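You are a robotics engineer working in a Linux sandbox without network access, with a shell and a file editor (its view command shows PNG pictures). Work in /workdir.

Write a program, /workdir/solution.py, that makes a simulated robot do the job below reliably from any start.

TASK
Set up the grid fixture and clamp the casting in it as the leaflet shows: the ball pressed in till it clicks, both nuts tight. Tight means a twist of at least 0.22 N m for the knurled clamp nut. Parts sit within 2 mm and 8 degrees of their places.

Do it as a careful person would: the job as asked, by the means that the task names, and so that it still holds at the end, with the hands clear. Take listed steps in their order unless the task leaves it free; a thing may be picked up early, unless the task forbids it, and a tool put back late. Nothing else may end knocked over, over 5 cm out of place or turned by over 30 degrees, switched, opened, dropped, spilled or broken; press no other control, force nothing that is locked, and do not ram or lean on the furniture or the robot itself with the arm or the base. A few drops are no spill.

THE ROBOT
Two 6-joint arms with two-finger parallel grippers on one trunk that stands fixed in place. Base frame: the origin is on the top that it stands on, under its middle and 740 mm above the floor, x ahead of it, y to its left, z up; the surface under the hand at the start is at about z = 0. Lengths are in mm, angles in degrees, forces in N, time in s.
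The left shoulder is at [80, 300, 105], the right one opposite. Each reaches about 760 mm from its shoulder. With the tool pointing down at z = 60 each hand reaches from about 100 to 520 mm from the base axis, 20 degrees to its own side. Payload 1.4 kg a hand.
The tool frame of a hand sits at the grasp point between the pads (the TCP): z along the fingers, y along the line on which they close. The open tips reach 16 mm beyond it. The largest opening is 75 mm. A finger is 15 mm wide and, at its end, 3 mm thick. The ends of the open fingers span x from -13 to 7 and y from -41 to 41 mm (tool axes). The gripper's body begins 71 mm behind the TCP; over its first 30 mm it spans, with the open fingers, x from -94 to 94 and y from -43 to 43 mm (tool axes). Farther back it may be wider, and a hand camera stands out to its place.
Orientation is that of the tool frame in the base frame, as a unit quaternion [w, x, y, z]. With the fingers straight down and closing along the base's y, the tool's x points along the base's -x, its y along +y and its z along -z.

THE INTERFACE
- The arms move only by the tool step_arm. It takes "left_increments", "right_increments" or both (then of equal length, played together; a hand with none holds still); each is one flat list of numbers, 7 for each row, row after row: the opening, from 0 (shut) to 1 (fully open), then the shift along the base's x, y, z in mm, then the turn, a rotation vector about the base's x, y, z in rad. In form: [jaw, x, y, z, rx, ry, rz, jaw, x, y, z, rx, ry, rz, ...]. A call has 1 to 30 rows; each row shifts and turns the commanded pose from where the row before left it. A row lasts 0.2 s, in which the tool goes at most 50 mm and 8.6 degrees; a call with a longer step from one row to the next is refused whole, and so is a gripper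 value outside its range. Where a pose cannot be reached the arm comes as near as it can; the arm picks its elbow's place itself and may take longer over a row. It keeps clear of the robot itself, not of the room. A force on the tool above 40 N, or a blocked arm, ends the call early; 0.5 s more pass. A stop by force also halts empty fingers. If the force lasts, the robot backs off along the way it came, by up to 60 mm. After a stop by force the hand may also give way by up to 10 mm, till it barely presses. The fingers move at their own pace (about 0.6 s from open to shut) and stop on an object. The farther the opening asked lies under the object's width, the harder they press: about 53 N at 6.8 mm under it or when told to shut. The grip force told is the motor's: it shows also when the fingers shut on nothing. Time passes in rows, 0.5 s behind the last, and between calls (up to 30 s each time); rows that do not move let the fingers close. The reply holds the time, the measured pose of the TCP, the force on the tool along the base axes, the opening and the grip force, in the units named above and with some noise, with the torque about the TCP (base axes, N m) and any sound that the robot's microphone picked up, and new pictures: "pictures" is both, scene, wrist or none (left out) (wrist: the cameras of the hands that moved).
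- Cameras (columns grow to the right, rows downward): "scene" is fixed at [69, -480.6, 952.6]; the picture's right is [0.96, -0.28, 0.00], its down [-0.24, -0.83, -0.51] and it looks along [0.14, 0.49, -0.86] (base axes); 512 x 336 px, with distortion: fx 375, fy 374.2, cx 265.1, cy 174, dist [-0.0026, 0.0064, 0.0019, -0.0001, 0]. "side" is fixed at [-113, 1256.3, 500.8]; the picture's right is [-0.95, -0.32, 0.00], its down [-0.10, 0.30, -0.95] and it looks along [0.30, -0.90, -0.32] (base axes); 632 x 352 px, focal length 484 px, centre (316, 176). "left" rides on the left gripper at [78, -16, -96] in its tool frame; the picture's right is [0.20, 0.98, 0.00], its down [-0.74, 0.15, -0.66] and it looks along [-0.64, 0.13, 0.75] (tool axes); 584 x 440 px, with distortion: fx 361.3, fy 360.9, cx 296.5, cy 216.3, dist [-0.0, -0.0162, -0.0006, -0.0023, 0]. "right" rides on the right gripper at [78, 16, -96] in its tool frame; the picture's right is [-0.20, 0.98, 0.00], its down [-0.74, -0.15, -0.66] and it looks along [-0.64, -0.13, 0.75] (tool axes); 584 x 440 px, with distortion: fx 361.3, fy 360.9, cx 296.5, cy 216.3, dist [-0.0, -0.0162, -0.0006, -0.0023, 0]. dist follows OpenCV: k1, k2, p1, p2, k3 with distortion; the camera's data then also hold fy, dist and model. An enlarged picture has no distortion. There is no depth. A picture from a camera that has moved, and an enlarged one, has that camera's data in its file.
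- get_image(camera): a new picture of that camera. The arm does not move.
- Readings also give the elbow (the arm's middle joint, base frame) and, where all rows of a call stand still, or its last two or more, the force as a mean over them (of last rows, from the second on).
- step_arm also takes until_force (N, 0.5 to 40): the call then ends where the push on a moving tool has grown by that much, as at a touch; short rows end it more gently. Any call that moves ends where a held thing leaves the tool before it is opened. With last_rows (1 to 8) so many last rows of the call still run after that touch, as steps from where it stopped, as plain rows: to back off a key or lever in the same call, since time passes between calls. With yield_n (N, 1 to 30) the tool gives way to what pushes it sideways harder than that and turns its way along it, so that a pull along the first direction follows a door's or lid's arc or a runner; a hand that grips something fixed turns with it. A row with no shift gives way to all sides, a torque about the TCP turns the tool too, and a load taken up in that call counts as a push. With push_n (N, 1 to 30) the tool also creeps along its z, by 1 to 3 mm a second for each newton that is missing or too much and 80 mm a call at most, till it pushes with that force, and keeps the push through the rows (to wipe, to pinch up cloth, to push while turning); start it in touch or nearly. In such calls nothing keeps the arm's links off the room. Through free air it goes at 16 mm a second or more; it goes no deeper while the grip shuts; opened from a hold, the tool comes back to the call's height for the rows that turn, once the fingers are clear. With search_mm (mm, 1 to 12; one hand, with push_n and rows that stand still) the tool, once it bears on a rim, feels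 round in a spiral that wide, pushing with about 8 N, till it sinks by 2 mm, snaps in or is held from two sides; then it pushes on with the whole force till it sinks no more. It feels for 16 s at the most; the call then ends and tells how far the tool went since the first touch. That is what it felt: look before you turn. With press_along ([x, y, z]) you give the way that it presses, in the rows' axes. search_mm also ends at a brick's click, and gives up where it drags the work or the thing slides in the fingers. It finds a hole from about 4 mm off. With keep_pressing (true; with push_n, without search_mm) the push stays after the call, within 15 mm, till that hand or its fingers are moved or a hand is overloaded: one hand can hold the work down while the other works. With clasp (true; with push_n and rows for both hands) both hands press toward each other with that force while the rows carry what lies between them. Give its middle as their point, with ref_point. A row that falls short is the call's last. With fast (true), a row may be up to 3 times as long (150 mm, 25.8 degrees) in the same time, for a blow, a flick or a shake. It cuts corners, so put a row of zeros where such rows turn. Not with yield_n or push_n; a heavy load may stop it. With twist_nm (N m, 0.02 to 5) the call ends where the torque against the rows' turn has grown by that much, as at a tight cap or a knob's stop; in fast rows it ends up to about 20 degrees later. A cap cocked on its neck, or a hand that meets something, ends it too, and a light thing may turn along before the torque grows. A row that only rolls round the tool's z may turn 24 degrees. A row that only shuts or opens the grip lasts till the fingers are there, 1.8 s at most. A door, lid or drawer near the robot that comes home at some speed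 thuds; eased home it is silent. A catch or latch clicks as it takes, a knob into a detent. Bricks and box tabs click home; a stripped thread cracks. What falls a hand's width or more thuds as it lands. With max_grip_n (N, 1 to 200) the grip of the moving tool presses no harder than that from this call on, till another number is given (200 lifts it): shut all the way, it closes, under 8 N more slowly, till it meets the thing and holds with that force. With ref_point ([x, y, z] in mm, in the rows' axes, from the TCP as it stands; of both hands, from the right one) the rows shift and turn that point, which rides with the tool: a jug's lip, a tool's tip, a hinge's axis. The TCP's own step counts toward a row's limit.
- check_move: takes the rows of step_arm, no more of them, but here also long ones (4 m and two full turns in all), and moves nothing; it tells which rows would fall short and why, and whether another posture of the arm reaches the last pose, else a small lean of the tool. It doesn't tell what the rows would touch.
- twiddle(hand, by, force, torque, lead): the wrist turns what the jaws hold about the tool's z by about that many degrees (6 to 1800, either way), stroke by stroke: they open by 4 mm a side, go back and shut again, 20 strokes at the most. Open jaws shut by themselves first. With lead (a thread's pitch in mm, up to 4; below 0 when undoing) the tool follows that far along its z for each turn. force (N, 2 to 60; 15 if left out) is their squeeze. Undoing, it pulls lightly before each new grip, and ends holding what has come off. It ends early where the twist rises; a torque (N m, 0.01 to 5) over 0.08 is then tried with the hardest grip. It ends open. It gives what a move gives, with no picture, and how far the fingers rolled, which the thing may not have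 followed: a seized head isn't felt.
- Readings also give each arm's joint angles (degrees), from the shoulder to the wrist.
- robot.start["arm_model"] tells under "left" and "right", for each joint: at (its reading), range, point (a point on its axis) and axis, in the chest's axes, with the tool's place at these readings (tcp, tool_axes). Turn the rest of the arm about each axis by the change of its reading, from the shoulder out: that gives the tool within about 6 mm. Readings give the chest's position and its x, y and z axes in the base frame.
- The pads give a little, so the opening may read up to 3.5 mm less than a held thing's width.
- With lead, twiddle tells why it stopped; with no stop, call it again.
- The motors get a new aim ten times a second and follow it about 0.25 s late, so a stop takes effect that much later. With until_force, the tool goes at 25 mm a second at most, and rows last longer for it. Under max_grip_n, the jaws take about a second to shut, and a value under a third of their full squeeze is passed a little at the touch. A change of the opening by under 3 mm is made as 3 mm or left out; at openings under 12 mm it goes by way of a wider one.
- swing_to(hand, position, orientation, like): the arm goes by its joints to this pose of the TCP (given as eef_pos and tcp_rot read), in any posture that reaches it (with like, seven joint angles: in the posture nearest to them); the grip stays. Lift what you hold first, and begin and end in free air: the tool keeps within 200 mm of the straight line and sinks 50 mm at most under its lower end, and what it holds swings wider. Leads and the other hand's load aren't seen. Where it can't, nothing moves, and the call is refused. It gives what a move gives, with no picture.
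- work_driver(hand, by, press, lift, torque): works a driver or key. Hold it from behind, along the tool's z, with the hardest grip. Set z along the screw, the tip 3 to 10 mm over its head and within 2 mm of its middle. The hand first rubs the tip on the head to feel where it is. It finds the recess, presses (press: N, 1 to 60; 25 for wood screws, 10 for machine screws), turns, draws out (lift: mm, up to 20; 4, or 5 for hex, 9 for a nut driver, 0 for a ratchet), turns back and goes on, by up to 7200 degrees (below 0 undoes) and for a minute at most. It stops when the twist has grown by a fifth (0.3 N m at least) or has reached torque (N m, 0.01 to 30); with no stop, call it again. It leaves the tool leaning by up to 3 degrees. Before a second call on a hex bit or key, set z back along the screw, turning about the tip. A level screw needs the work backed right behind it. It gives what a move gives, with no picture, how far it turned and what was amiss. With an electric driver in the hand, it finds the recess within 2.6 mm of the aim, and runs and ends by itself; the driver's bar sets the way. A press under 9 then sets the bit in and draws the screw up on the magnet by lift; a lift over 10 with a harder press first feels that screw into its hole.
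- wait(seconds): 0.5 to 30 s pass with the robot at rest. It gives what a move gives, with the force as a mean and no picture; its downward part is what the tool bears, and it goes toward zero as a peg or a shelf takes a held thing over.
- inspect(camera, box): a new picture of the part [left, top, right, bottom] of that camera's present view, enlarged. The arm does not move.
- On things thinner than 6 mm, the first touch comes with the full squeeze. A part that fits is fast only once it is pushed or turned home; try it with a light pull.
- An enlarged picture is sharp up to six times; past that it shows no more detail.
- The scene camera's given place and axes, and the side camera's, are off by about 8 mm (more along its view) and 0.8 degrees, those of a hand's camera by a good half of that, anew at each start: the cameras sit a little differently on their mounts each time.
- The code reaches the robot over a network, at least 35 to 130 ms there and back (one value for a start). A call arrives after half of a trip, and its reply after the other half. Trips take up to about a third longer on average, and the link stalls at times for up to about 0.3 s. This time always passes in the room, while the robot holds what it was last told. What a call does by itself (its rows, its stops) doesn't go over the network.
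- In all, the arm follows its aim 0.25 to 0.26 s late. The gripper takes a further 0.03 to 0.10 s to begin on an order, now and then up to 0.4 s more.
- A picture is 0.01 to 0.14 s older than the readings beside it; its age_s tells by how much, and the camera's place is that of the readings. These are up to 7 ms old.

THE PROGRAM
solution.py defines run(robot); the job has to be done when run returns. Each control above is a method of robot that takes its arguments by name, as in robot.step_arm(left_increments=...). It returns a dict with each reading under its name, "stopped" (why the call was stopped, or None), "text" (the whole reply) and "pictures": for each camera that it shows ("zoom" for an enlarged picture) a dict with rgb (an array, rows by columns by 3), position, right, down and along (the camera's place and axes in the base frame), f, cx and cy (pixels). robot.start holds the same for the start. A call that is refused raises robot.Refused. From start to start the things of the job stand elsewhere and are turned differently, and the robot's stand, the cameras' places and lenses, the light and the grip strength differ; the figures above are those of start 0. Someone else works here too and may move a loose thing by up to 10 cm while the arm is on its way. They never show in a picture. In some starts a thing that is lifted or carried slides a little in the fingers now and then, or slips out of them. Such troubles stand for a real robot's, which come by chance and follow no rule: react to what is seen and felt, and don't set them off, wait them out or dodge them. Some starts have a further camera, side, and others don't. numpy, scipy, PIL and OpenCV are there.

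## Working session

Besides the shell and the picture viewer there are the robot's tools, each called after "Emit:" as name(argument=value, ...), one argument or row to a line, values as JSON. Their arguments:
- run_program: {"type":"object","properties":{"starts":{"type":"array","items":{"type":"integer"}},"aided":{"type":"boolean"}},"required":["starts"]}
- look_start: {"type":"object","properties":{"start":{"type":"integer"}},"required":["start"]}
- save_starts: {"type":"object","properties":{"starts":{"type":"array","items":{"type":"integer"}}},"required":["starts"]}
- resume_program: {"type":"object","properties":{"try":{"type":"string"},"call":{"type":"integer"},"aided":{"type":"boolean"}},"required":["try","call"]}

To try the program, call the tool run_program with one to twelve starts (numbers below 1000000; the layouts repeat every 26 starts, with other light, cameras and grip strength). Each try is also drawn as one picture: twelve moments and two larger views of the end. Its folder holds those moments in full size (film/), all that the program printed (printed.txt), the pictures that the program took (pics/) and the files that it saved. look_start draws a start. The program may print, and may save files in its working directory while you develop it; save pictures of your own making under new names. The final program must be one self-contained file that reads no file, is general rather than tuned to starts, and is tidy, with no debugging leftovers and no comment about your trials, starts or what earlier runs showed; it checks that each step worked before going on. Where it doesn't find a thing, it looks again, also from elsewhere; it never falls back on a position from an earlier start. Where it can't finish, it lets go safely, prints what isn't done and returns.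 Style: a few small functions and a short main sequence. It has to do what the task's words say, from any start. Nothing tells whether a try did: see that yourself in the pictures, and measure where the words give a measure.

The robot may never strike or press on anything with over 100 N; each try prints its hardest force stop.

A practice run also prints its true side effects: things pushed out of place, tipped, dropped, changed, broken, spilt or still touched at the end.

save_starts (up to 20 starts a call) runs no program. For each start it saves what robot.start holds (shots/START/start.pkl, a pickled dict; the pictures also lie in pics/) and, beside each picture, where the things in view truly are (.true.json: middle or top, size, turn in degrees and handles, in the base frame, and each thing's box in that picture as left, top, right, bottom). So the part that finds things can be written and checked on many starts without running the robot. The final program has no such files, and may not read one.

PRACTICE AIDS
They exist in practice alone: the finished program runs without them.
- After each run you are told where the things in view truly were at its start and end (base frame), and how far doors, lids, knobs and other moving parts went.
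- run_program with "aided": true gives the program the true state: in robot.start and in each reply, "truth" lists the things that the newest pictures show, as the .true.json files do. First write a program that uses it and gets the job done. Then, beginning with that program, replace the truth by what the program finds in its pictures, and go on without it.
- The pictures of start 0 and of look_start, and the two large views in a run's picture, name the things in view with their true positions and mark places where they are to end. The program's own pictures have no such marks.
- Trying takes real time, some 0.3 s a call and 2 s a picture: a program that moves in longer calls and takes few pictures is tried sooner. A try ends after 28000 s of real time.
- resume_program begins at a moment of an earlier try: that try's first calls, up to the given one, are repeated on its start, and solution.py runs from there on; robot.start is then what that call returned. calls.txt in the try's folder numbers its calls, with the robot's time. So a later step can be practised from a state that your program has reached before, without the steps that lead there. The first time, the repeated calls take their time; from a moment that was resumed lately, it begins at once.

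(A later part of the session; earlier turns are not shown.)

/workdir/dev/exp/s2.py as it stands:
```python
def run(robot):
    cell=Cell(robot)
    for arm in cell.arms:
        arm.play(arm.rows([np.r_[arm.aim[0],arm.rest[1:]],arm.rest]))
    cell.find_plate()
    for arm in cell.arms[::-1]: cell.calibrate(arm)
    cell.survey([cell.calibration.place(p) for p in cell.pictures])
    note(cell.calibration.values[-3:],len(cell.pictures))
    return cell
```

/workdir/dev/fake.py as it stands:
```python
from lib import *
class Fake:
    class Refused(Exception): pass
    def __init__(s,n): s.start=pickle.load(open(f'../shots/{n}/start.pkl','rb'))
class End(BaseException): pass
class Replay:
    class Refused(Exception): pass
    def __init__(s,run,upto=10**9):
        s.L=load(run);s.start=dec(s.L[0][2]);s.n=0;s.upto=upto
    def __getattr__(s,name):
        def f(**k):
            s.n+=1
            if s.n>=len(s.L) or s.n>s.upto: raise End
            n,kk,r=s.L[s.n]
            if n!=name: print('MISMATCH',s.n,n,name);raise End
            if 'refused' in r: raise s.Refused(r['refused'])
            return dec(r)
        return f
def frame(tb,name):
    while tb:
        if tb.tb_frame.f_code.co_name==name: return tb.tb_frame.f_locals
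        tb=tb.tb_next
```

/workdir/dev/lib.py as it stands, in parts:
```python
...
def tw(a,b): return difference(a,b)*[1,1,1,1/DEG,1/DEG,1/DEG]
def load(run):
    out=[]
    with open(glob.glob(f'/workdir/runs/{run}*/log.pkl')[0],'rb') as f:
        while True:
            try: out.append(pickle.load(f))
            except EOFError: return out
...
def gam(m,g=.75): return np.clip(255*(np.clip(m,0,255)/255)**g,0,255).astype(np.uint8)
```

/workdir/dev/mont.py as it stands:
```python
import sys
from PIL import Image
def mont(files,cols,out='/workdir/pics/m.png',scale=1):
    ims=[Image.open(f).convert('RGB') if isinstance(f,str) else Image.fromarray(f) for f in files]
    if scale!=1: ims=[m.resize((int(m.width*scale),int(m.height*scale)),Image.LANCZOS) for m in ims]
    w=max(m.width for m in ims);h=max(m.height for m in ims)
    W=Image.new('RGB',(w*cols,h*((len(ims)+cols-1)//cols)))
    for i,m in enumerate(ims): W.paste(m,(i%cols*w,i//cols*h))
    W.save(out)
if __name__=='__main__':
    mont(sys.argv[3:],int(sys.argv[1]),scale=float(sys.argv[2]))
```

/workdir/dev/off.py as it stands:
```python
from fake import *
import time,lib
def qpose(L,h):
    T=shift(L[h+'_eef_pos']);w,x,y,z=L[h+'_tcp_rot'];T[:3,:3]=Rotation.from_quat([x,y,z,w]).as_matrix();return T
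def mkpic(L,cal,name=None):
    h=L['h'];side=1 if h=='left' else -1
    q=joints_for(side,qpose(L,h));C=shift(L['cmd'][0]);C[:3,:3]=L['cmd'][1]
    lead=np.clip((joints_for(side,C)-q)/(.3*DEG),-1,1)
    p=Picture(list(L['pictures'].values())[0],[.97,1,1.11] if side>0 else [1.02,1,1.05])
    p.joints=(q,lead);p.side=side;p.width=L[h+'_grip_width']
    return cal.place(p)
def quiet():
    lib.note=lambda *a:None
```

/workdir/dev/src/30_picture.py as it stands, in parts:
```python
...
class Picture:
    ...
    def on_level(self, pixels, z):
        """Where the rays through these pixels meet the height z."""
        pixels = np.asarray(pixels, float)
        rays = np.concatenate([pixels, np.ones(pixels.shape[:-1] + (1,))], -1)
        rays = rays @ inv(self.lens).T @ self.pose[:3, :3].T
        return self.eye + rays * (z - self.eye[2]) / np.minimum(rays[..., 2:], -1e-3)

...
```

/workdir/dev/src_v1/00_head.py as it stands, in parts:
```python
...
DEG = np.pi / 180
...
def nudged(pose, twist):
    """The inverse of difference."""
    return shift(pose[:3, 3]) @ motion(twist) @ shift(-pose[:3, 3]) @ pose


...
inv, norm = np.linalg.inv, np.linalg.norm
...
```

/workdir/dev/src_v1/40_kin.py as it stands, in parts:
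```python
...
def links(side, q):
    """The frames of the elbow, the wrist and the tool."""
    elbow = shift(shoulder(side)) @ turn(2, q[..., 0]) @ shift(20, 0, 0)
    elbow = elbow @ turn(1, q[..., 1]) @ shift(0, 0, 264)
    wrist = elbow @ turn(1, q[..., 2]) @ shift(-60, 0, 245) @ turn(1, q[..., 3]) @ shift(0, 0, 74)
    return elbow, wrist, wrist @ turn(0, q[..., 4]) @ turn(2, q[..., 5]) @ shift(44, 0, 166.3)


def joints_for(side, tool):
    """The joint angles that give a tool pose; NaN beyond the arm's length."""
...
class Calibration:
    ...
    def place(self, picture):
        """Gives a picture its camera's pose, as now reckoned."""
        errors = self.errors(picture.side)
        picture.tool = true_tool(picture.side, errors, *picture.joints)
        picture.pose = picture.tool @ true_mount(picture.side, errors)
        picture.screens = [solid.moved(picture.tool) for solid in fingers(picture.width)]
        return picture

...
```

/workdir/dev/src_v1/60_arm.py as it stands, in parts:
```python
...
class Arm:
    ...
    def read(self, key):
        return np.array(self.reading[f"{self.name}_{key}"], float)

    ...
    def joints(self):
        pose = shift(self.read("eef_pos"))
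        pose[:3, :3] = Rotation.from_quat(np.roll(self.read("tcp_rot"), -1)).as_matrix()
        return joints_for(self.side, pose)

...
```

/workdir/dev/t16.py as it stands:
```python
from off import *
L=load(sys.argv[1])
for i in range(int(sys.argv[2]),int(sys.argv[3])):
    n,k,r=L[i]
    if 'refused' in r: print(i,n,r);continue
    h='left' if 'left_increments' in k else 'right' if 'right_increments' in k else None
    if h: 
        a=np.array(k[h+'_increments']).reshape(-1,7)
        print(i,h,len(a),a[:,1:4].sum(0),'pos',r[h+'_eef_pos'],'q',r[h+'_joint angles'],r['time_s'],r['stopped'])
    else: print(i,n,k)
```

```bash
cd /workdir; for d in runs/016_*; do echo $d; tail -1 $d/notes.txt; grep -c survey $d/notes.txt; done; cat runs/016_start8/notes.txt
```

```text
runs/016_start1
[92 0] [343.56 -30.21  -1.55] 25
32
runs/016_start11
[95 0] [345.51 -89.33  -1.58] 27
31
runs/016_start12
[150 0] [ 354.52 -149.15   -1.61] 45
49
runs/016_start13
[152 0] [353.76 162.95  -1.58] 46
46
runs/016_start14

7
runs/016_start16

3
runs/016_start17
[116 0] [ 340.83 -232.39   -1.56] 33
30
runs/016_start19
[112 0] [ 344.1  -231.75   -1.56] 32
29
runs/016_start4
[130 0] [ 348.12 -233.32   -1.57] 38
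36
runs/016_start5
[94 0] [343.87 -39.29  -1.59] 26
30
runs/016_start7
[101 0] [351.59 -39.79  -1.58] 28
33
runs/016_start8
[262 0] [ 417.49 -132.67   -0.79] 79
77
[8 0] plate left 1.0 665 [ 413.35 -132.33    0.33    0.49    0.19  -46.23]
[16 0] plate right 1.0 672 [ 0.16  0.52 -0.56  0.55  1.12  0.28]
[20 0] plate right 1.0 621 [-7.48  1.13 -6.93  0.05  1.   -0.4 ]
[23 0] plate right 1.0 608 [ 0.32 -0.64  2.86  0.15 -0.01  0.29]
[26 0] plate right 1.0 639 [-0.04 -0.59 -0.62 -0.41  0.06  0.16]
[29 0] plate right 1.0 606 [-2.29 -0.51  1.47 -0.43  0.2   0.29]
[32 0] plate right 1.0 614 [-0.95 -0.14 -0.96  0.14  0.53  0.25]
[36 0] plate left 1.0 671 [-2.49 -1.43 -0.81 -0.22  0.2  -0.21]
[40 0] plate left 1.0 637 [-0.29  2.36  1.68  0.28 -0.03  0.09]
[44 0] plate left 1.0 659 [ 0.81  1.15 -0.67 -0.13  0.1   0.24]
[50 0] plate left 1.0 641 [-0.74 -0.13  0.32 -0.07  0.04  0.18]
[51 116]   > step_arm None ['the left forearm leant on something, up to 6 N']
[53 0] plate left 1.0 646 [-1.13  0.45 -1.21  0.22  0.18 -0.06]
[57 0] plate left 1.0 587 [-2.08 -2.02  0.52 -0.09 -0.1  -0.21]
[57 0] survey 710 [107.32 642.68   0.  ] 1
[60 0] survey 702 [162.33 631.67   0.  ] 1
[63 0] survey 693 [221.14 626.86   0.  ] 1
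[66 0] survey 684 [299.18 627.27   0.  ] 1
[69 0] survey 675 [374.12 620.29   0.  ] 1
[72 0] survey 666 [433.76 608.47   0.  ] 1
[72 0] survey 657 [482.4 577.6   0. ] None
[75 0] survey 637 [107.32 552.68   0.  ] 1
[78 0] survey 629 [162.33 541.67   0.  ] 1
[81 0] survey 620 [219.23 535.67   0.  ] 1
[84 0] survey 611 [283.37 528.42   0.  ] 1
[87 0] survey 602 [362.93 518.48   0.  ] 1
[90 0] survey 594 [419.44 486.67   0.  ] 1
[90 0] survey 584 [119.45 492.55   0.  ] None
[93 0] survey 562 [234.58 462.08   0.  ] 1
[96 0] survey 554 [279.87 455.53   0.  ] 1
[99 0] survey 545 [356.55 451.72   0.  ] 1
[99 0] survey 539 [510.   445.52   0.  ] None
[99 0] survey 507 [580.91 366.55   0.  ] None
[104 0] survey 493 [215.45 397.64   0.  ] -1
[107 0] survey 483 [261.51 391.7    0.  ] -1
[112 0] survey 468 [336.32 372.63   0.  ] 1
[115 0] survey 459 [415.79 352.63   0.  ] 1
[120 0] survey 453 [151.2 307.2   0. ] -1
[120 0] survey 450 [486.36 322.73   0.  ] None
[123 0] survey 428 [184.39 257.56   0.  ] -1
[126 0] survey 422 [236.25 254.06   0.  ] -1
[126 0] survey 415 [588.65 277.3    0.  ] None
[129 0] survey 390 [137.25 175.5    0.  ] -1
[134 0] survey 382 [415.5 213.    0. ] 1
[138 0] survey 375 [120.81 132.97   0.  ] -1
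[138 0] survey 368 [618. 216.   0.] None
[141 0] survey 365 [ 98.18 103.64   0.  ] -1
[146 0] survey 360 [440. 190.   0.] 1
[151 0] survey 358 [86.9  77.59  0.  ] -1
[154 0] survey 350 [113.57  23.57   0.  ] -1
[157 0] survey 343 [131.67   8.33   0.  ] -1
[160 0] survey 341 [ 94.84 -65.81   0.  ] -1
[164 0] survey 339 [ 93.43 -93.43   0.  ] 1
[167 0] survey 333 [ 103.71 -138.86    0.  ] 1
[170 0] survey 324 [ 104.44 -171.11    0.  ] 1
[173 0] survey 316 [ 151.3  -212.61    0.  ] 1
[173 0] survey 311 [ 637.5 -265.     0. ] None
[176 0] survey 306 [ 165.   -271.25    0.  ] 1
[179 0] survey 300 [ 131.25 -318.75    0.  ] 1
[182 0] survey 299 [ 182.93 -376.83    0.  ] 1
[182 0] survey 294 [ 608.57 -371.63    0.  ] None
[182 0] survey 272 [ 207.58 -432.1     0.  ] None
[182 0] survey 256 [ 580.43 -476.09    0.  ] None
[187 0] survey 241 [ 456.87 -523.37    0.  ] -1
[190 0] survey 235 [ 107.32 -527.32    0.  ] -1
[193 0] survey 227 [ 162.33 -538.33    0.  ] -1
[196 0] survey 218 [ 217.57 -545.53    0.  ] -1
[199 0] survey 209 [ 286.47 -551.47    0.  ] -1
[202 0] survey 200 [ 373.92 -557.63    0.  ] -1
[202 0] survey 193 [ 490.87 -569.57    0.  ] None
[205 0] survey 167 [ 374.84 -613.85    0.  ] -1
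[208 0] survey 160 [ 107.32 -617.32    0.  ] -1
[211 0] survey 152 [ 162.33 -628.33    0.  ] -1
[214 0] survey 143 [ 212.4 -638.7    0. ] -1
[217 0] survey 134 [ 281.02 -645.61    0.  ] -1
[220 0] survey 125 [ 358.11 -660.      0.  ] -1
[223 0] survey 117 [ 396.67 -667.92    0.  ] -1
[226 0] survey 108 [ 117.74 -673.58    0.  ] -1
[229 0] survey 100 [ 177.58 -681.29    0.  ] -1
[232 0] survey 91 [ 229.25 -690.9     0.  ] -1
[235 0] survey 82 [ 294.18 -698.51    0.  ] -1
[238 0] survey 74 [ 447.21 -685.12    0.  ] -1
[241 0] survey 64 [ 336.35 -709.04    0.  ] -1
[244 0] survey 55 [ 376.76 -718.24    0.  ] -1
[247 0] survey 46 [ 120. -720.    0.] -1
[250 0] survey 38 [ 200.   -722.22    0.  ] -1
[253 0] survey 29 [ 275.22 -726.52    0.  ] -1
[256 0] survey 20 [ 360.   -733.33    0.  ] -1
[259 0] survey 12 [ 440. -735.    0.] -1
[262 0] survey 8 [ 397.5 -742.5    0. ] -1
[262 0] survey 2 [ 465. -750.    0.] None
[262 0] [ 417.49 -132.67   -0.79] 79
```

```bash
cd /workdir/dev; grep -h '>' ../runs/016_*/notes.txt | cut -c1-250; python3 t16.py 016_start8 46 54;  python3 t16.py 016_start14 56 63; python3 t16.py 016_start16 46 54; tail -22 ../runs/016_start14/notes.txt | head -8
```

```text
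[62 113]   > step_arm stopped in row 5 (left hand): the arm was blocked; the commanded pose is now the measured one ['the left forearm leant on something, up to 16 N', 'stops so far: 1', 'stopped in row 5 (left hand): the arm was blocked; the command
<run_path>.Trouble: the left arm was stopped on its way
[53 112]   > step_arm stopped in row 2 (left hand): the arm was blocked (hand on something outside); the commanded pose is now the measured one ['stops so far: 1', 'stopped in row 2 (left hand): the arm was blocked (hand on something outside); the co
<run_path>.Trouble: the left arm was stopped on its way
[51 116]   > step_arm None ['the left forearm leant on something, up to 6 N']
46 left 1 [0. 0. 0.] pos [300.5, 18.4, 167.0] q [68.6, -7.8, 0.0, 121.3, 26.0, 120.7, -72.9] 102.2 None
47 get_image {'camera': 'left'}
48 left 29 [ -72.8  -124.02   -0.5 ] pos [227.9, -101.5, 168.8] q [73.3, -1.8, 0.0, 112.8, 26.5, 119.6, 106.1] 108.9 None
49 left 1 [0. 0. 0.] pos [227.9, -101.5, 168.8] q [73.3, -1.8, 0.0, 112.8, 26.5, 119.6, 106.1] 109.7 None
50 get_image {'camera': 'left'}
51 left 27 [13.5  46.1   3.05] pos [241.9, -55.6, 173.7] q [82.8, 30.7, 0.0, 69.7, 76.0, 139.8, -18.3] 116.0 None
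52 left 1 [0. 0. 0.] pos [241.9, -55.7, 173.7] q [82.8, 30.7, 0.0, 69.7, 76.0, 139.8, -18.3] 116.8 None
53 get_image {'camera': 'left'}
56 left 3 [40.88 14.31 -5.74] pos [443.9, 221.4, 348.6] q [-8.7, -18.3, 0.0, 120.2, -3.8, 52.1, 102.5] 108.3 None
57 left 1 [0. 0. 0.] pos [443.9, 221.5, 348.6] q [-8.7, -18.3, 0.0, 120.2, -3.8, 52.1, 102.5] 109.1 None
58 get_image {'camera': 'left'}
59 left 3 [51.06 22.19 -6.05] pos [495.0, 242.2, 345.2] q [-13.8, 0.8, 0.0, 112.3, -24.1, 35.3, 109.4] 110.6 None
60 left 1 [0. 0. 0.] pos [495.0, 242.2, 345.2] q [-13.8, 0.8, 0.0, 112.3, -24.1, 35.3, 109.4] 111.3 None
61 get_image {'camera': 'left'}
62 left 5 [ 27.89 -25.38 -21.1 ] pos [505.4, 218.9, 343.1] q [-11.9, 11.7, 0.0, 94.3, -9.5, 21.6, 89.8] 113.2 stopped in row 5 (left hand): the arm was blocked; the commanded pose is now the measured one
46 left 20 [-22.9  -50.2   -0.25] pos [230.9, -66.2, 198.6] q [73.7, -5.9, 0.0, 107.9, 41.8, 124.1, 117.4] 98.3 None
47 left 1 [0. 0. 0.] pos [230.8, -66.3, 198.5] q [73.7, -5.8, 0.0, 107.9, 41.8, 124.1, 117.4] 99.1 None
48 get_image {'camera': 'left'}
49 left 30 [210.22 581.05 246.49] pos [457.0, 416.1, 457.1] q [-26.6, -0.6, 0.0, 59.5, 56.9, 78.9, 104.8] 106.0 None
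50 left 19 [-256.08  135.56 -207.76] pos [198.0, 688.6, 402.6] q [-75.5, 0.6, 0.0, 61.2, 66.4, 91.5, 113.9] 110.4 None
51 left 1 [0. 0. 0.] pos [198.0, 688.6, 402.6] q [-75.5, 0.6, 0.0, 61.2, 66.4, 91.5, 113.9] 111.2 None
52 get_image {'camera': 'left'}
53 left 4 [ 46.9  -31.91  -1.26] pos [201.2, 685.4, 418.0] q [-74.6, -0.2, 0.0, 60.3, 65.2, 92.4, 113.4] 112.5 stopped in row 2 (left hand): the arm was blocked (hand on something outside); the commanded pose is now the measured one
[58 0] survey 617 [298.35 628.35   0.  ] 1
[61 0] survey 604 [373.96 621.39   0.  ] 1
[62 113]   > step_arm stopped in row 5 (left hand): the arm was blocked; the commanded pose is now the measured one ['the left forearm leant on something, up to 16 N', 'stops so far: 1', 'stopped in row 5 (left hand): the arm was blocked; the commanded pose is now the measured one']
[62 113] Traceback (most recent call last):
  File "solution.py", line 1007, in run
    try: _run(REC)
         ~~~~^^^^^
  File "solution.py", line 964, in run
```

View /workdir/runs/016_start14/film.png

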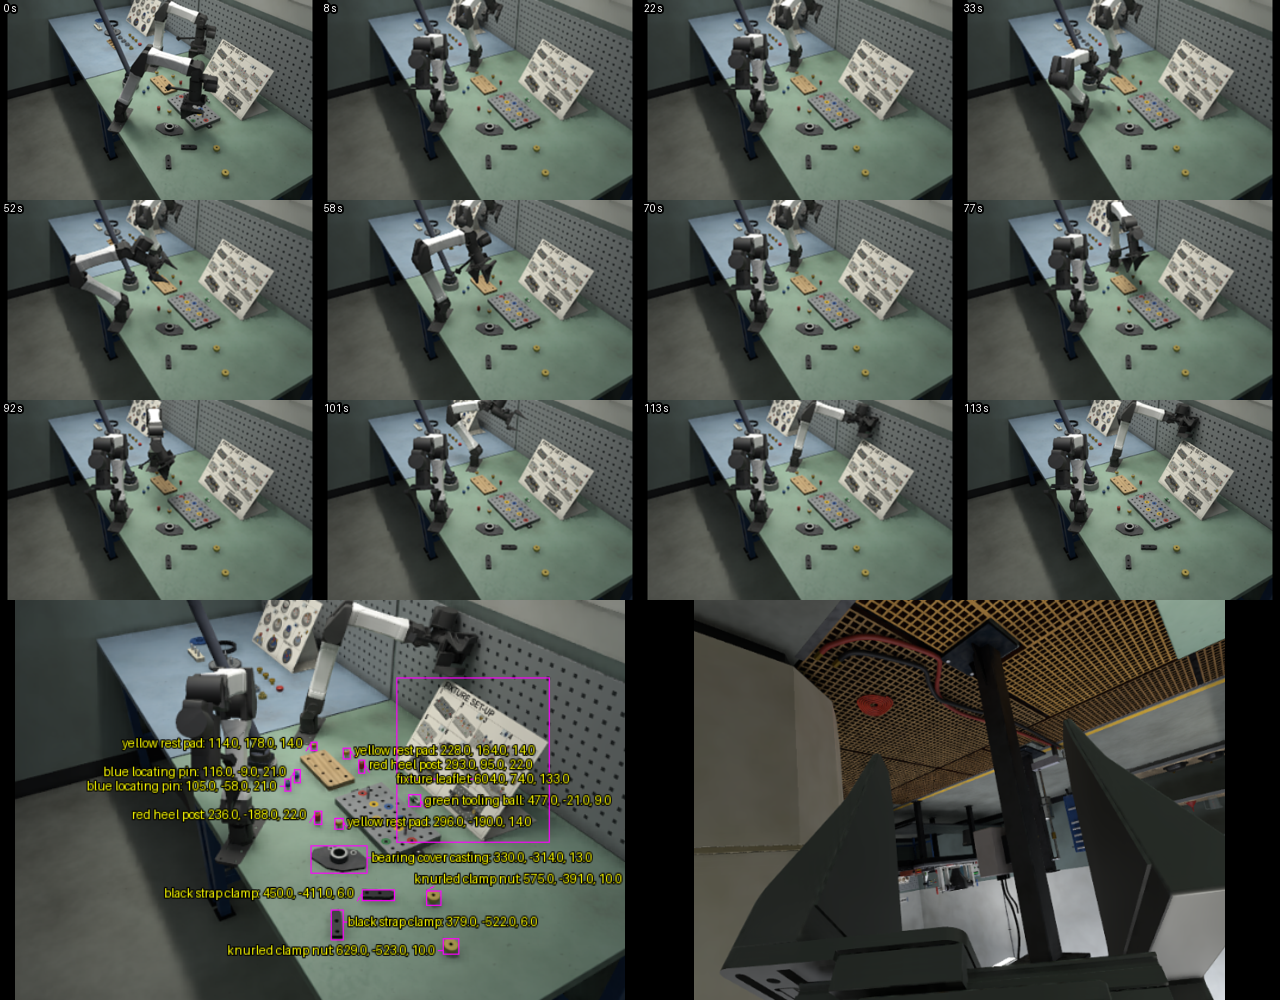

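```bash
cd /workdir/dev; cat > t19.py <<'EOF'
from off import *
import lib
exec(open('exp/s2.py').read(),lib.__dict__)
quiet()
cell=lib.run(Replay('016_start1'))
for p in cell.pictures:
    cell.calibration.place(p)
    print(p.side,p.eye,p.on_level(p.size/2,0),p.joints[0]/DEG)
mont([gam(p.rgb) for p in cell.pictures[10:]],4,'v.png',.6)
EOF
python3 t19.py
```

```text
1 [248.16 156.86 318.09] [347.4  193.59   0.  ] [ -0.27 -28.46 123.38  61.45  35.67 -92.33]
-1 [ 209.25 -107.71  229.75] [498.82 398.28   0.  ] [53.47  4.69 88.32 59.48 -7.2  -8.54]
-1 [247.75  75.73 311.65] [262.44 148.78   0.  ] [ 83.67  27.7   71.64  70.83  42.97 -88.57]
-1 [209.43  -2.09 322.97] [708.52 -39.3    0.  ] [ 45.92 -27.16 137.71  -5.09   7.41 117.11]
-1 [172.8  126.54 297.64] [1455.98 -251.39    0.  ] [67.46  1.61 89.25 38.04 35.86 91.53]
-1 [382.24 -93.46 316.59] [412.32 640.73   0.  ] [ 47.18  34.02  29.09  87.44  -6.88 -57.51]
-1 [376.16 -96.55 318.39] [465.35 849.78   0.  ] [ 45.79  34.62  25.4   87.86 -10.02 -52.34]
-1 [375.41 -97.58 321.92] [474.06 941.78   0.  ] [ 45.5   34.18  24.83  87.71 -10.85 -52.13]
-1 [278.22  77.19 295.02] [773.12 -25.53   0.  ] [44.38  5.75 93.24 29.42  4.53 90.08]
-1 [nan nan nan] [nan nan nan] [ 37.06    nan    nan    nan -24.14  -8.4 ]
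-1 [nan nan nan] [nan nan nan] [ 37.12    nan    nan    nan -24.03  -9.24]
1 [102.03 302.49 231.76] [706.31  -9.52   0.  ] [ -6.12 -38.92 115.58  79.87  16.05  23.85]
1 [256.49 117.96 301.28] [277.62 139.24   0.  ] [-71.72  -7.03 115.39  78.62 -45.32  97.63]
1 [141.42  40.5  200.75] [574.6  360.47   0.  ] [-58.53 -19.8  116.18  69.04 -29.46 -95.92]
1 [290.02 269.96 354.09] [291.38 233.54   0.  ] [ 28.42 -23.44 115.56  82.41  46.93 -94.73]
1 [263.07 116.18 300.51] [342.19 258.1    0.  ] [ -14.16  -23.36  114.07   67.95   12.79 -100.61]
1 [209.62 581.79 318.88] [ 17.35 615.29   0.  ] [  83.3   -10.53   97.     75.15    6.41 -102.5 ]
1 [282.78 533.8  317.58] [187.75 647.36   0.  ] [ 69.65 -11.58 105.72  60.32  17.77 -99.02]
1 [310.27 595.9  316.66] [320.56 653.29   0.  ] [  69.51    4.06  101.17   48.59   36.65 -105.8 ]
-1 [nan nan nan] [nan nan nan] [ 41.      nan    nan    nan -21.61  25.69]
-1 [455.68 -16.14 267.06] [190060.81  77851.88 171519.9 ] [ 26.9   18.    83.68 -18.57 -20.61  26.35]
-1 [457.43 -78.22 253.07] [180343.31  27180.45 176210.31] [ 19.79   8.45 102.03 -32.19 -16.15  27.99]
-1 [ 423.37 -158.59  253.82] [ 36733.76  86309.51 236152.01] [  6.38   4.44 121.05 -86.98 -52.54  40.4 ]
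1 [ 88.62 -19.09 326.71] [235.99 -90.4   -0.  ] [-57.53  -0.34  93.61  67.82  30.21 -76.17]
1 [104.   -54.86 324.11] [ 176.57 -117.47    0.  ] [-58.74   2.07  98.91  56.7   38.18 -91.94]
1 [ 135.63 -196.86  326.56] [ 203.01 -266.05    0.  ] [-64.5   35.    55.85  62.27  36.98 -98.74]
-1 [ 715.75 -387.79  207.01] [ 28189.84 -10317.24 205174.25] [ -7.36  51.94  66.1  -69.35  -1.17  -0.6 ]
-1 [nan nan nan] [nan nan nan] [ -0.61    nan    nan    nan  67.77 -80.81]
-1 [nan nan nan] [nan nan nan] [ -0.72    nan    nan    nan  67.71 -80.35]
-1 [ 581.79 -474.11  258.71] [ -21206.4  -112679.33  232391.32] [ -6.25  55.6   43.64 -79.43  67.52 -65.82]
-1 [ 597.69 -479.01  248.77] [-18605.36 -97463.35 228566.4 ] [ -7.01  45.93  63.94 -77.26  58.82 -45.05]
-1 [nan nan nan] [nan nan nan] [ -9.26    nan    nan    nan  51.46 -27.  ]
-1 [ 691.91 -518.13  215.39] [-46323.94 -92472.64 189263.83] [-13.64  58.49  53.57 -70.53  41.5   -7.37]
-1 [ 508.81 -513.1   247.96] [-12997.47 -86481.23 232465.5 ] [-12.79  26.17  96.4  -84.79  52.86 -39.73]
-1 [ 470.53 -526.61  251.78] [  -835.29 -90984.8  235254.05] [-14.32  25.98  95.18 -87.19  58.   -53.51]
-1 [ 576.37 -538.85  251.5 ] [ -25664.43 -103323.86  228314.98] [-16.52  33.75  82.57 -69.56  46.17 -18.71]
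-1 [ 493.08 -543.18  249.41] [-12954.26 -89130.01 233043.68] [-17.59  22.93  99.67 -79.48  49.44 -32.65]
-1 [ 538.59 -551.92  253.28] [ -25607.51 -105657.64  229248.48] [-19.73  26.18  93.16 -70.02  43.86 -15.38]
-1 [ 644.12 -562.52  257.76] [ -27070.14 -102987.5   235202.65] [-16.8   53.    48.68 -55.49  45.04 -18.42]
-1 [ 476.34 -567.5   254.58] [ -4038.64 -91909.94 237877.61] [-19.41  27.65  91.19 -79.21  54.66 -45.49]
-1 [ 560.42 -568.19  255.87] [-21462.84 -90083.64 238977.19] [-17.6   39.5   73.17 -72.35  50.84 -34.45]
-1 [ 640.9  -573.73  258.11] [ -28079.67 -105747.7   234252.06] [-17.97  53.47  47.18 -53.45  45.22 -17.45]
-1 [ 660.98 -579.51  262.28] [ -41808.43 -109497.22  235087.13] [-17.84  65.77  23.69 -44.39  47.22 -17.18]
-1 [ 625.51 -589.52  243.91] [ -31345.33 -108250.79  216793.34] [-20.05  50.61  54.23 -55.31  46.74 -14.93]
-1 [ 417.89 -579.63  260.58] [ 42609.89 -85544.23 242992.49] [-24.02  14.05 106.29 -68.92  43.58 -39.81]
-1 [ 464.88 -581.33  253.67] [ 30925.65 -72253.88 241707.37] [-23.62  18.55 103.27 -70.39  36.61 -30.43]
```

View /workdir/dev/v.png

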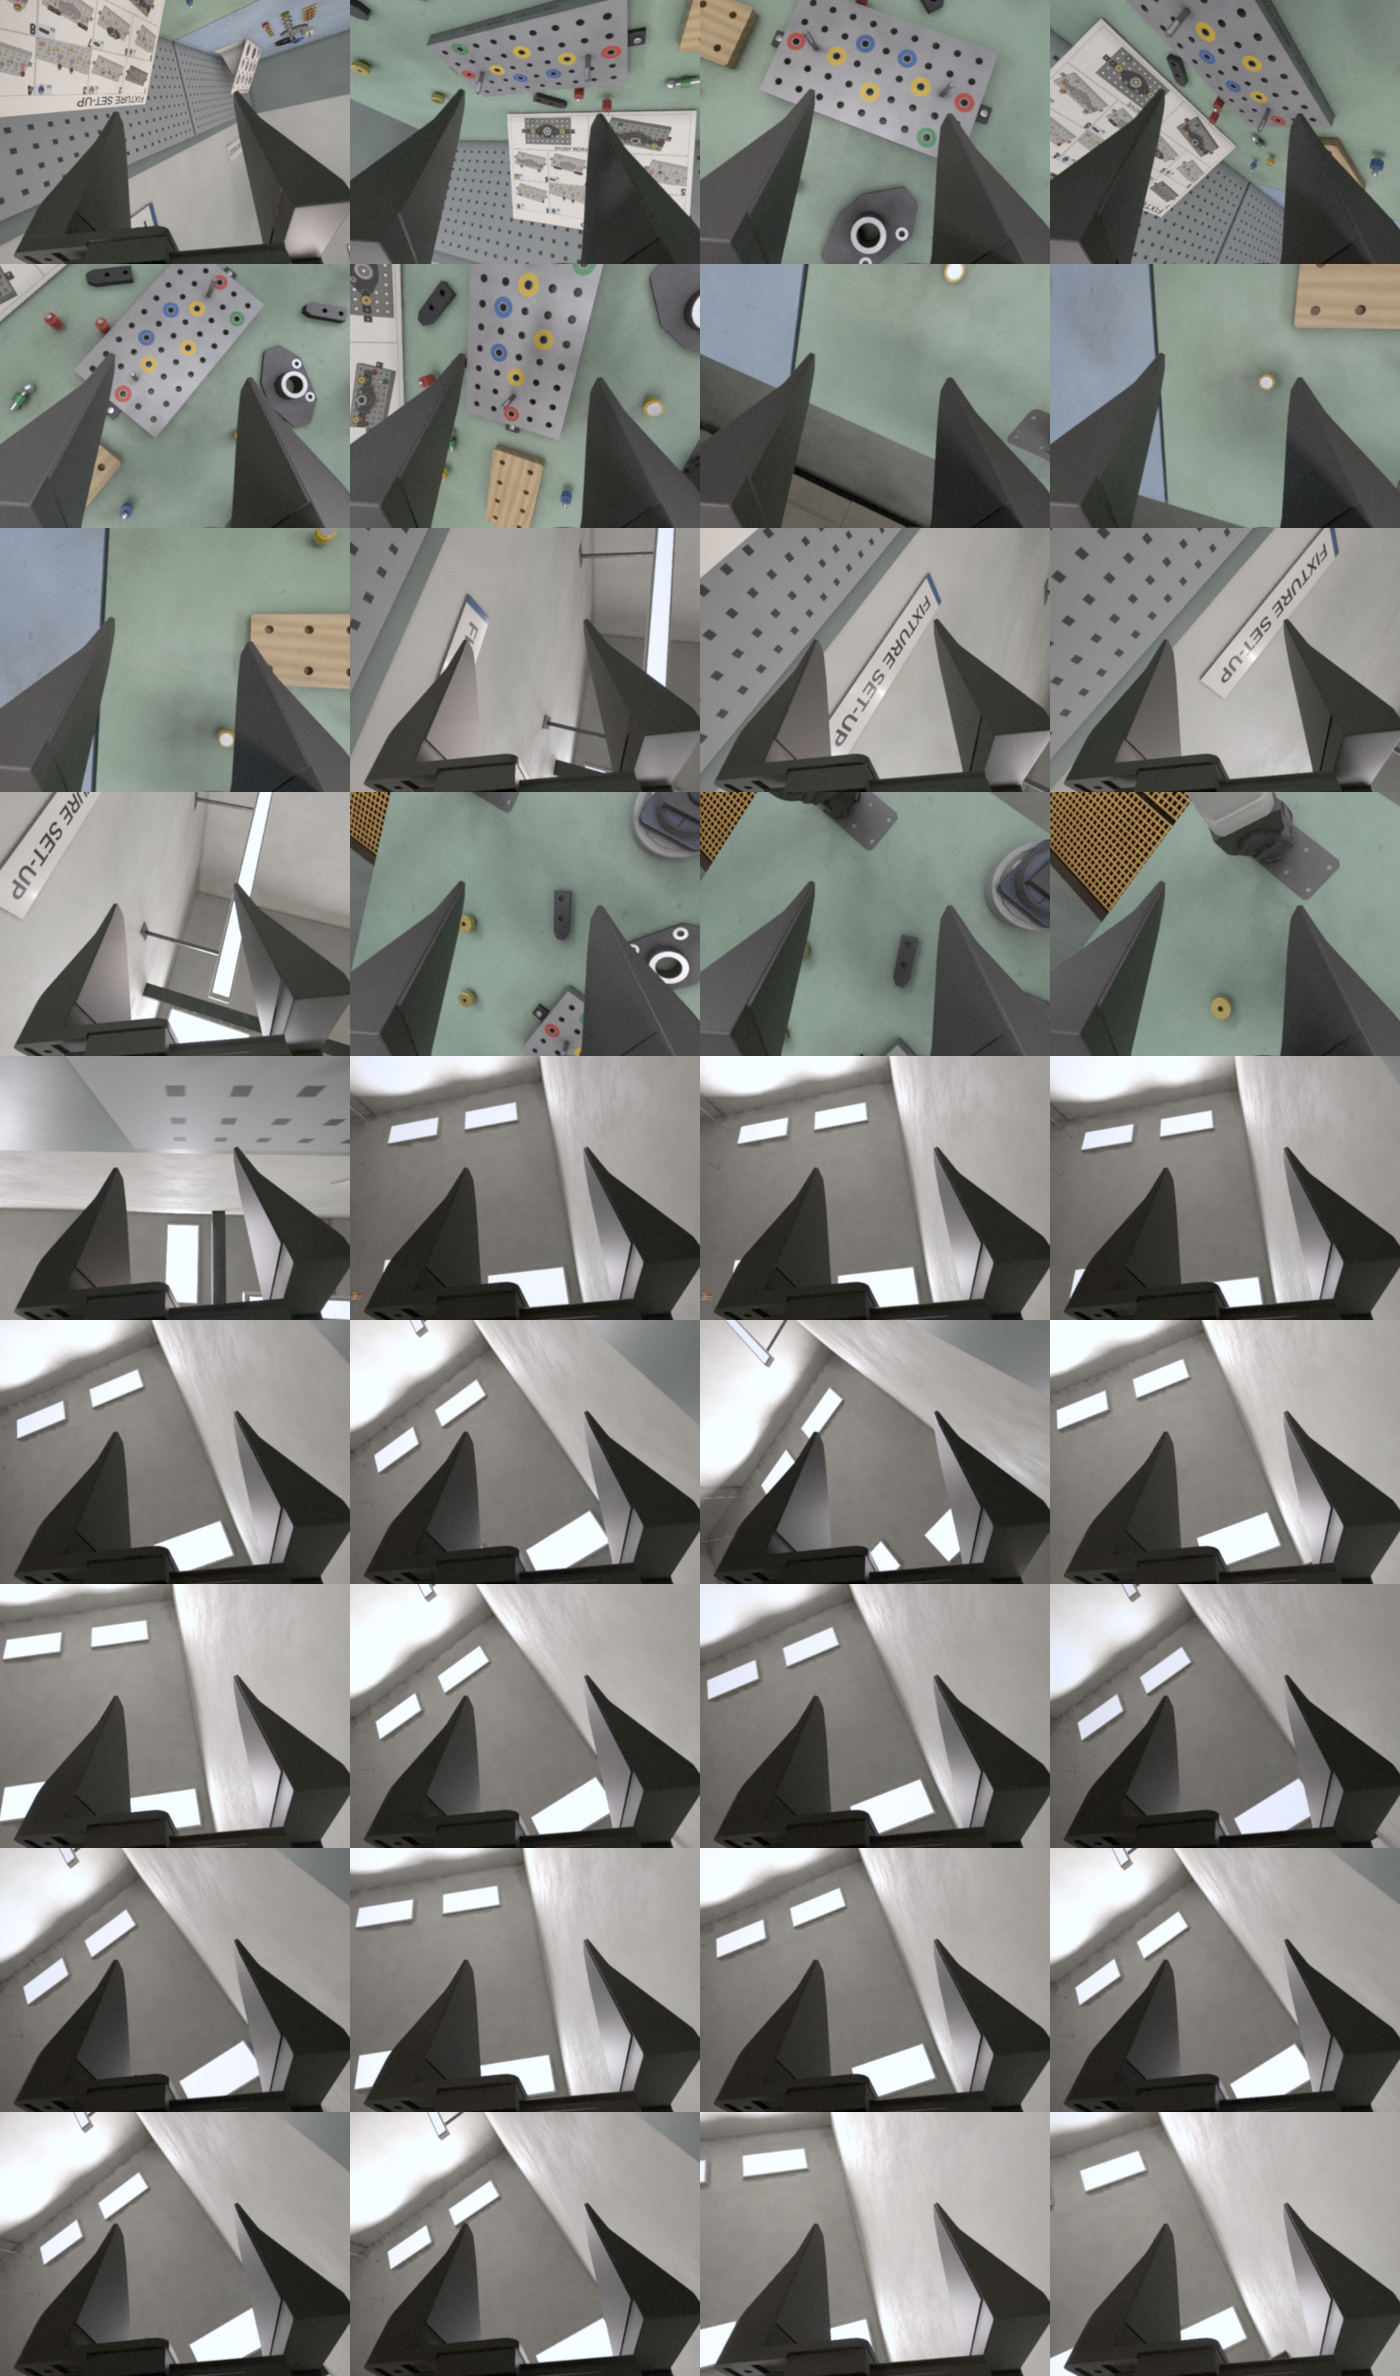

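```bash
cd /workdir/dev; sed -i "s#runs/{run}\*/log.pkl')\[0\]#runs/{run}/log.pkl' if 'start' in run else f'/workdir/runs/{run}*/log.pkl')[0]#" lib.py; cat > t20.py <<'EOF'
from off import *
for run in sys.argv[1:]:
    L=load(run);C={h:qpose(L[0][2],h) for h in('left','right')}
    bad=set()
    for i,(n,k,r) in enumerate(L):
        for h in C:
            if h+'_increments' in k and h not in bad and 'refused' not in r:
                side=1 if h=='left' else -1
                a=np.array(k[h+'_increments']).reshape(-1,7);P=[C[h]]
                for row in a: P.append(nudged(P[-1],row[1:]))
                M=qpose(r,h);d=tw(M,P[-1]);C[h]=M if r['stopped'] else P[-1]
                if norm(d[:3])>22 or norm(d[3:])>5:
                    bad.add(h);j=np.argmin([norm(tw(M,p)*[1,1,1,3,3,3]) for p in P])
                    print(run,i,h,'rows',len(a),'nearest',j,tw(M,P[j]),r['stopped'],[l for l in r['text'].split('\n') if not l.startswith(('left','right','time','chest'))])
                    for m in (j-1,j,j+1):
                        if 0<=m<len(P): q=joints_for(side,P[m]);print('    ',m,q/DEG,'tcp',P[m][:3,3],'wrist',links(side,q)[1][:3,3],'elbow',links(side,q)[0][:3,3])
                    print('     is',r[h+'_joint angles'],'other',r[('right' if side>0 else 'left')+'_eef_pos'])
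EOF
python3 t20.py $(cd ../runs; ls -d 016_*)
```

```text
016_start1 72 left rows 27 nearest 21 [ 0.15  3.47  1.19  0.11  0.26 -0.32] None []
     20 [-79.52  28.15  66.31  53.55   8.32  56.62] tcp [ 163.39 -191.54  158.89] wrist [ 138.68 -125.46  315.78] elbow [ 86.29 157.86 337.77]
     21 [-80.42  28.49  65.87  52.95   6.8   62.74] tcp [ 163.65 -199.17  162.21] wrist [ 132.34 -128.67  315.97] elbow [ 84.28 156.12 337.04]
     22 [-81.32  28.82  65.43  52.36   5.29  68.87] tcp [ 163.24 -206.96  166.  ] wrist [ 125.92 -131.77  316.15] elbow [ 82.23 154.41 336.29]
     is [80.2, 27.9, 0.0, 66.4, 53.3, 82.7, -63.1] other [115.3, -515.1, 266.1]
016_start11 73 left rows 25 nearest 16 [15.57  7.09  1.55 -0.46 -1.47  2.06] None []
     15 [-60.48  19.62  57.8   40.36  44.68 -61.32] tcp [ 166.42 -180.94  369.99] wrist [257.18 -48.21 431.12] elbow [113.54 205.46 353.67]
     16 [-64.31  20.9   57.26  40.41  45.81 -63.03] tcp [ 133.53 -190.89  365.65] wrist [236.32 -66.46 425.18] elbow [109.51 197.09 351.62]
     17 [-64.59  21.11  59.52  44.98  45.32 -63.03] tcp [ 129.07 -185.27  339.21] wrist [234.71 -67.81 407.29] elbow [109.37 196.06 351.29]
     is [62.4, 19.7, 0.0, 58.2, 40.6, 44.9, 61.7] other [118.5, -508.3, 261.0]
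016_start12 60 right rows 14 nearest 9 [ 3.1  -1.88 -0.54 -0.   -0.29 -0.43] None []
     8 [ 70.55  14.79  62.32  52.55 -20.56 111.22] tcp [131.45 193.09 348.31] wrist [183.13  48.68 426.21] elbow [  89.1  -217.61  360.26]
     9 [ 70.55  18.12  62.32  52.55 -20.56 111.22] tcp [135.9  205.68 320.64] wrist [189.15  65.73 405.33] elbow [  94.   -203.72  355.91]
     10 [ 70.55  21.45  62.32  52.55 -20.56 111.22] tcp [139.8  216.73 292.25] wrist [194.76  81.61 383.43] elbow [  98.81 -190.09  350.71]
     is [70.2, 17.7, 0.0, 62.9, 52.4, 69.7, 111.0] other [115.9, 514.7, 261.7]
016_start13 10 right rows 23 nearest 17 [-0.22 -2.45 -0.66  0.7   0.66 -0.47] None []
     16 [ 81.99  26.94  71.99  70.35  40.62 -84.5 ] tcp [258.5   94.93 192.1 ] wrist [116.42 100.75 288.9 ] elbow [  79.46 -161.78  340.36]
     17 [ 83.76  28.27  71.    71.07  43.63 -89.25] tcp [251.72 105.05 195.46] wrist [104.42 106.52 284.3 ] elbow [  75.76 -155.81  337.5 ]
     18 [ 85.54  29.61  70.    71.79  46.64 -94.  ] tcp [243.88 115.4  198.71] wrist [ 92.1  111.85 279.59] elbow [  71.69 -150.01  334.52]
     is [83.6, 27.6, 0.0, 71.9, 70.6, 133.1, -88.6] other [119.5, 514.3, 260.6]
016_start14 34 left rows 26 nearest 22 [-0.64 -1.28  2.77  0.78  0.01 -1.04] None []
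     21 [-81.85  32.58  63.5   74.36 -48.99  74.76] tcp [272.19 -99.77 210.22] wrist [ 120.2  -120.14  288.16] elbow [ 83.   139.46 327.45]
     22 [-83.1   34.18  61.93  75.71 -51.38  79.98] tcp [ 267.64 -109.22  213.43] wrist [ 111.52 -125.72  283.76] elbow [ 80.22 132.92 323.41]
     23 [-84.35  35.77  60.36  77.05 -53.76  85.2 ] tcp [ 262.28 -119.04  216.3 ] wrist [ 102.62 -130.99  279.23] elbow [ 77.15 126.54 319.21]
     is [83.2, 34.0, 0.0, 61.8, 75.8, 141.3, -81.4] other [119.0, -511.3, 261.1]
016_start16 34 left rows 7 nearest 1 [ 0.83  3.63  0.02 -1.07  0.78  0.67] None []
     0 [-80.48  26.53  65.03  71.97 -48.15  76.86] tcp [279.53 -87.27 244.96] wrist [127.05 -99.84 323.59] elbow [ 82.81 163.99 341.21]
     1 [-81.77  28.2   62.9   73.87 -50.51  81.95] tcp [274.97 -96.13 250.18] wrist [ 118.7  -105.85  321.44] elbow [ 80.72 156.72 337.65]
     2 [-83.06  29.88  60.78  75.76 -52.88  87.05] tcp [ 269.64 -105.36  255.09] wrist [ 110.1  -111.54  319.13] elbow [ 78.31 149.58 333.9 ]
     is [81.4, 27.5, 0.0, 63.5, 73.8, 139.7, -81.1] other [117.8, -513.2, 261.2]
016_start17 47 left rows 30 nearest 26 [ 1.58  1.53  0.24 -1.26  1.    0.28] None []
     25 [-84.51  13.81  89.21  39.21 -39.27  39.22] tcp [ 226.54 -107.63  197.46] wrist [ 96.38 -78.81 306.18] elbow [ 67.93 217.38 361.37]
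     26 [-85.15  15.01  87.33  41.06 -40.68  45.28] tcp [ 227.42 -110.13  203.46] wrist [ 92.55 -83.27 306.82] elbow [ 67.48 211.94 359.99]
     27 [-85.78  16.22  85.46  42.92 -42.08  51.34] tcp [ 227.85 -113.19  209.62] wrist [ 88.63 -87.61 307.37] elbow [ 66.9  206.53 358.5 ]
     is [84.6, 14.2, 0.0, 88.0, 40.5, 129.6, -44.7] other [115.0, -509.0, 260.4]
016_start19 41 left rows 30 nearest 27 [ 0.81  2.7  -1.67 -2.71  1.72  1.27] None []
     26 [-84.52  14.56  88.08  40.25 -40.34  46.02] tcp [ 231.57 -108.43  203.2 ] wrist [ 96.61 -81.46 306.39] elbow [ 68.25 214.01 360.52]
     27 [-85.16  15.75  86.24  42.07 -41.76  52.09] tcp [ 231.99 -111.5   209.37] wrist [ 92.68 -85.82 306.96] elbow [ 67.73 208.67 359.09]
     28 [-85.8   16.93  84.4   43.9  -43.18  58.15] tcp [ 231.92 -115.14  215.61] wrist [ 88.65 -90.06 307.45] elbow [ 67.1  203.36 357.55]
     is [84.7, 14.6, 0.0, 87.6, 40.8, 130.6, -49.8] other [118.8, -515.6, 259.3]
016_start4 42 left rows 30 nearest 27 [ 1.07  1.53 -1.47 -0.56  0.37  0.18] None []
     26 [-84.19  13.88  89.09  39.7  -40.14  46.38] tcp [ 233.52 -105.44  202.79] wrist [ 98.54 -78.46 305.95] elbow [ 68.44 217.11 361.29]
     27 [-84.83  15.05  87.27  41.5  -41.57  52.45] tcp [ 233.93 -108.53  208.97] wrist [ 94.61 -82.84 306.53] elbow [ 67.97 211.8  359.94]
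     28 [-85.48  16.23  85.46  43.3  -43.01  58.52] tcp [ 233.86 -112.19  215.21] wrist [ 90.57 -87.11 307.03] elbow [ 67.38 206.52 358.48]
     is [84.6, 14.6, 0.0, 88.1, 40.8, 131.2, -52.2] other [115.2, -508.3, 261.0]
016_start5 75 left rows 6 nearest 0 [-0.76  0.79  6.89  0.18 -1.37 -1.42] None []
     0 [-79.38  30.89  53.54  49.07  -7.63  95.76] tcp [ 228.56 -243.89  257.81] wrist [ 142.39 -139.6   364.07] elbow [ 88.66 147.11 331.54]
     1 [-80.16  31.49  52.71  48.71  -9.18 102.07] tcp [ 225.66 -251.06  263.81] wrist [ 136.9  -143.17  364.17] elbow [ 87.   144.41 330.11]
     is [79.4, 30.5, 0.0, 53.0, 49.7, 97.6, -97.7] other [116.6, -514.5, 265.4]
016_start5 80 right rows 14 nearest 9 [ 1.24  3.37  0.16  1.41 -0.47 -0.33] None []
     8 [-61.31 -18.83 114.22  60.77 -32.48  39.34] tcp [ 271.22 -450.91  195.55] wrist [ 162.86 -487.96  323.92] elbow [  28.7  -242.81  354.88]
     9 [-59.6  -18.05 116.62  58.99 -36.54  44.26] tcp [ 284.36 -437.97  191.84] wrist [ 170.13 -487.71  310.46] elbow [  28.72 -246.68  356.  ]
     10 [-57.89 -17.28 119.02  57.21 -40.6   49.17] tcp [ 295.85 -424.64  188.99] wrist [ 177.07 -486.54  296.93] elbow [  28.94 -250.51  357.08]
     is [-59.4, -18.2, 0.0, 117.1, 59.0, 52.6, 45.3] other [230.1, -256.0, 311.2]
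016_start7 82 left rows 27 nearest 25 [-1.15  3.69  3.14 -0.14  0.05 -0.75] None []
     24 [-80.26  29.22  67.02  53.47   2.06  80.99] tcp [ 184.06 -201.18  156.2 ] wrist [ 133.85 -129.99  304.53] elbow [ 85.2  153.26 335.4 ]
     25 [-81.01  29.71  66.37  52.95   0.62  87.25] tcp [ 183.35 -209.89  160.46] wrist [ 128.6  -133.51  304.54] elbow [ 83.58 151.01 334.29]
     26 [-81.76  30.2   65.73  52.43  -0.82  93.52] tcp [ 181.86 -218.6   164.93] wrist [ 123.27 -136.95  304.54] elbow [ 81.9  148.79 333.17]
     is [80.9, 28.5, 0.0, 67.5, 52.9, 88.9, -88.0] other [118.4, -512.7, 264.9]
016_start8 54 left rows 30 nearest 1 [ 2.69  0.16  3.02 -0.15  0.15  0.29] None []
     0 [-83.23  31.41  69.47  75.8  -50.05  18.35] tcp [239.93 -58.95 170.68] wrist [ 108.76 -110.9   269.1 ] elbow [ 78.57 143.52 330.32]
     1 [-82.84  30.53  64.82  75.53 -51.03  18.35] tcp [245.41 -68.76 196.98] wrist [ 111.76 -112.12  296.22] elbow [ 79.2  147.09 332.4 ]
     2 [-82.45  29.65  60.17  75.27 -52.02  18.35] tcp [250.63 -75.85 224.6 ] wrist [ 114.45 -110.87  323.7 ] elbow [ 79.79 150.7  334.43]
     is [82.4, 30.7, 0.0, 63.8, 76.1, 140.9, -18.5] other [117.8, -513.0, 262.2]
016_start8 102 right rows 17 nearest 0 [-0.79 -7.39 -3.05 -0.83 -0.15 -0.9 ] None []
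     0 [ 30.56  -2.51  76.59  44.28 -14.55  80.23] tcp [380.09 -13.71 380.65] wrist [ 312.02 -151.18  458.51] elbow [  67.25 -295.72  368.75]
     1 [ 34.47  -0.94  75.91  43.14 -15.09  83.2 ] tcp [367.03  14.49 380.68] wrist [ 308.97 -129.07  455.58] elbow [  72.92 -291.13  368.96]
     is [30.1, -3.7, 0.0, 77.9, 44.6, 76.3, 79.7] other [230.0, -36.8, 280.1]
```

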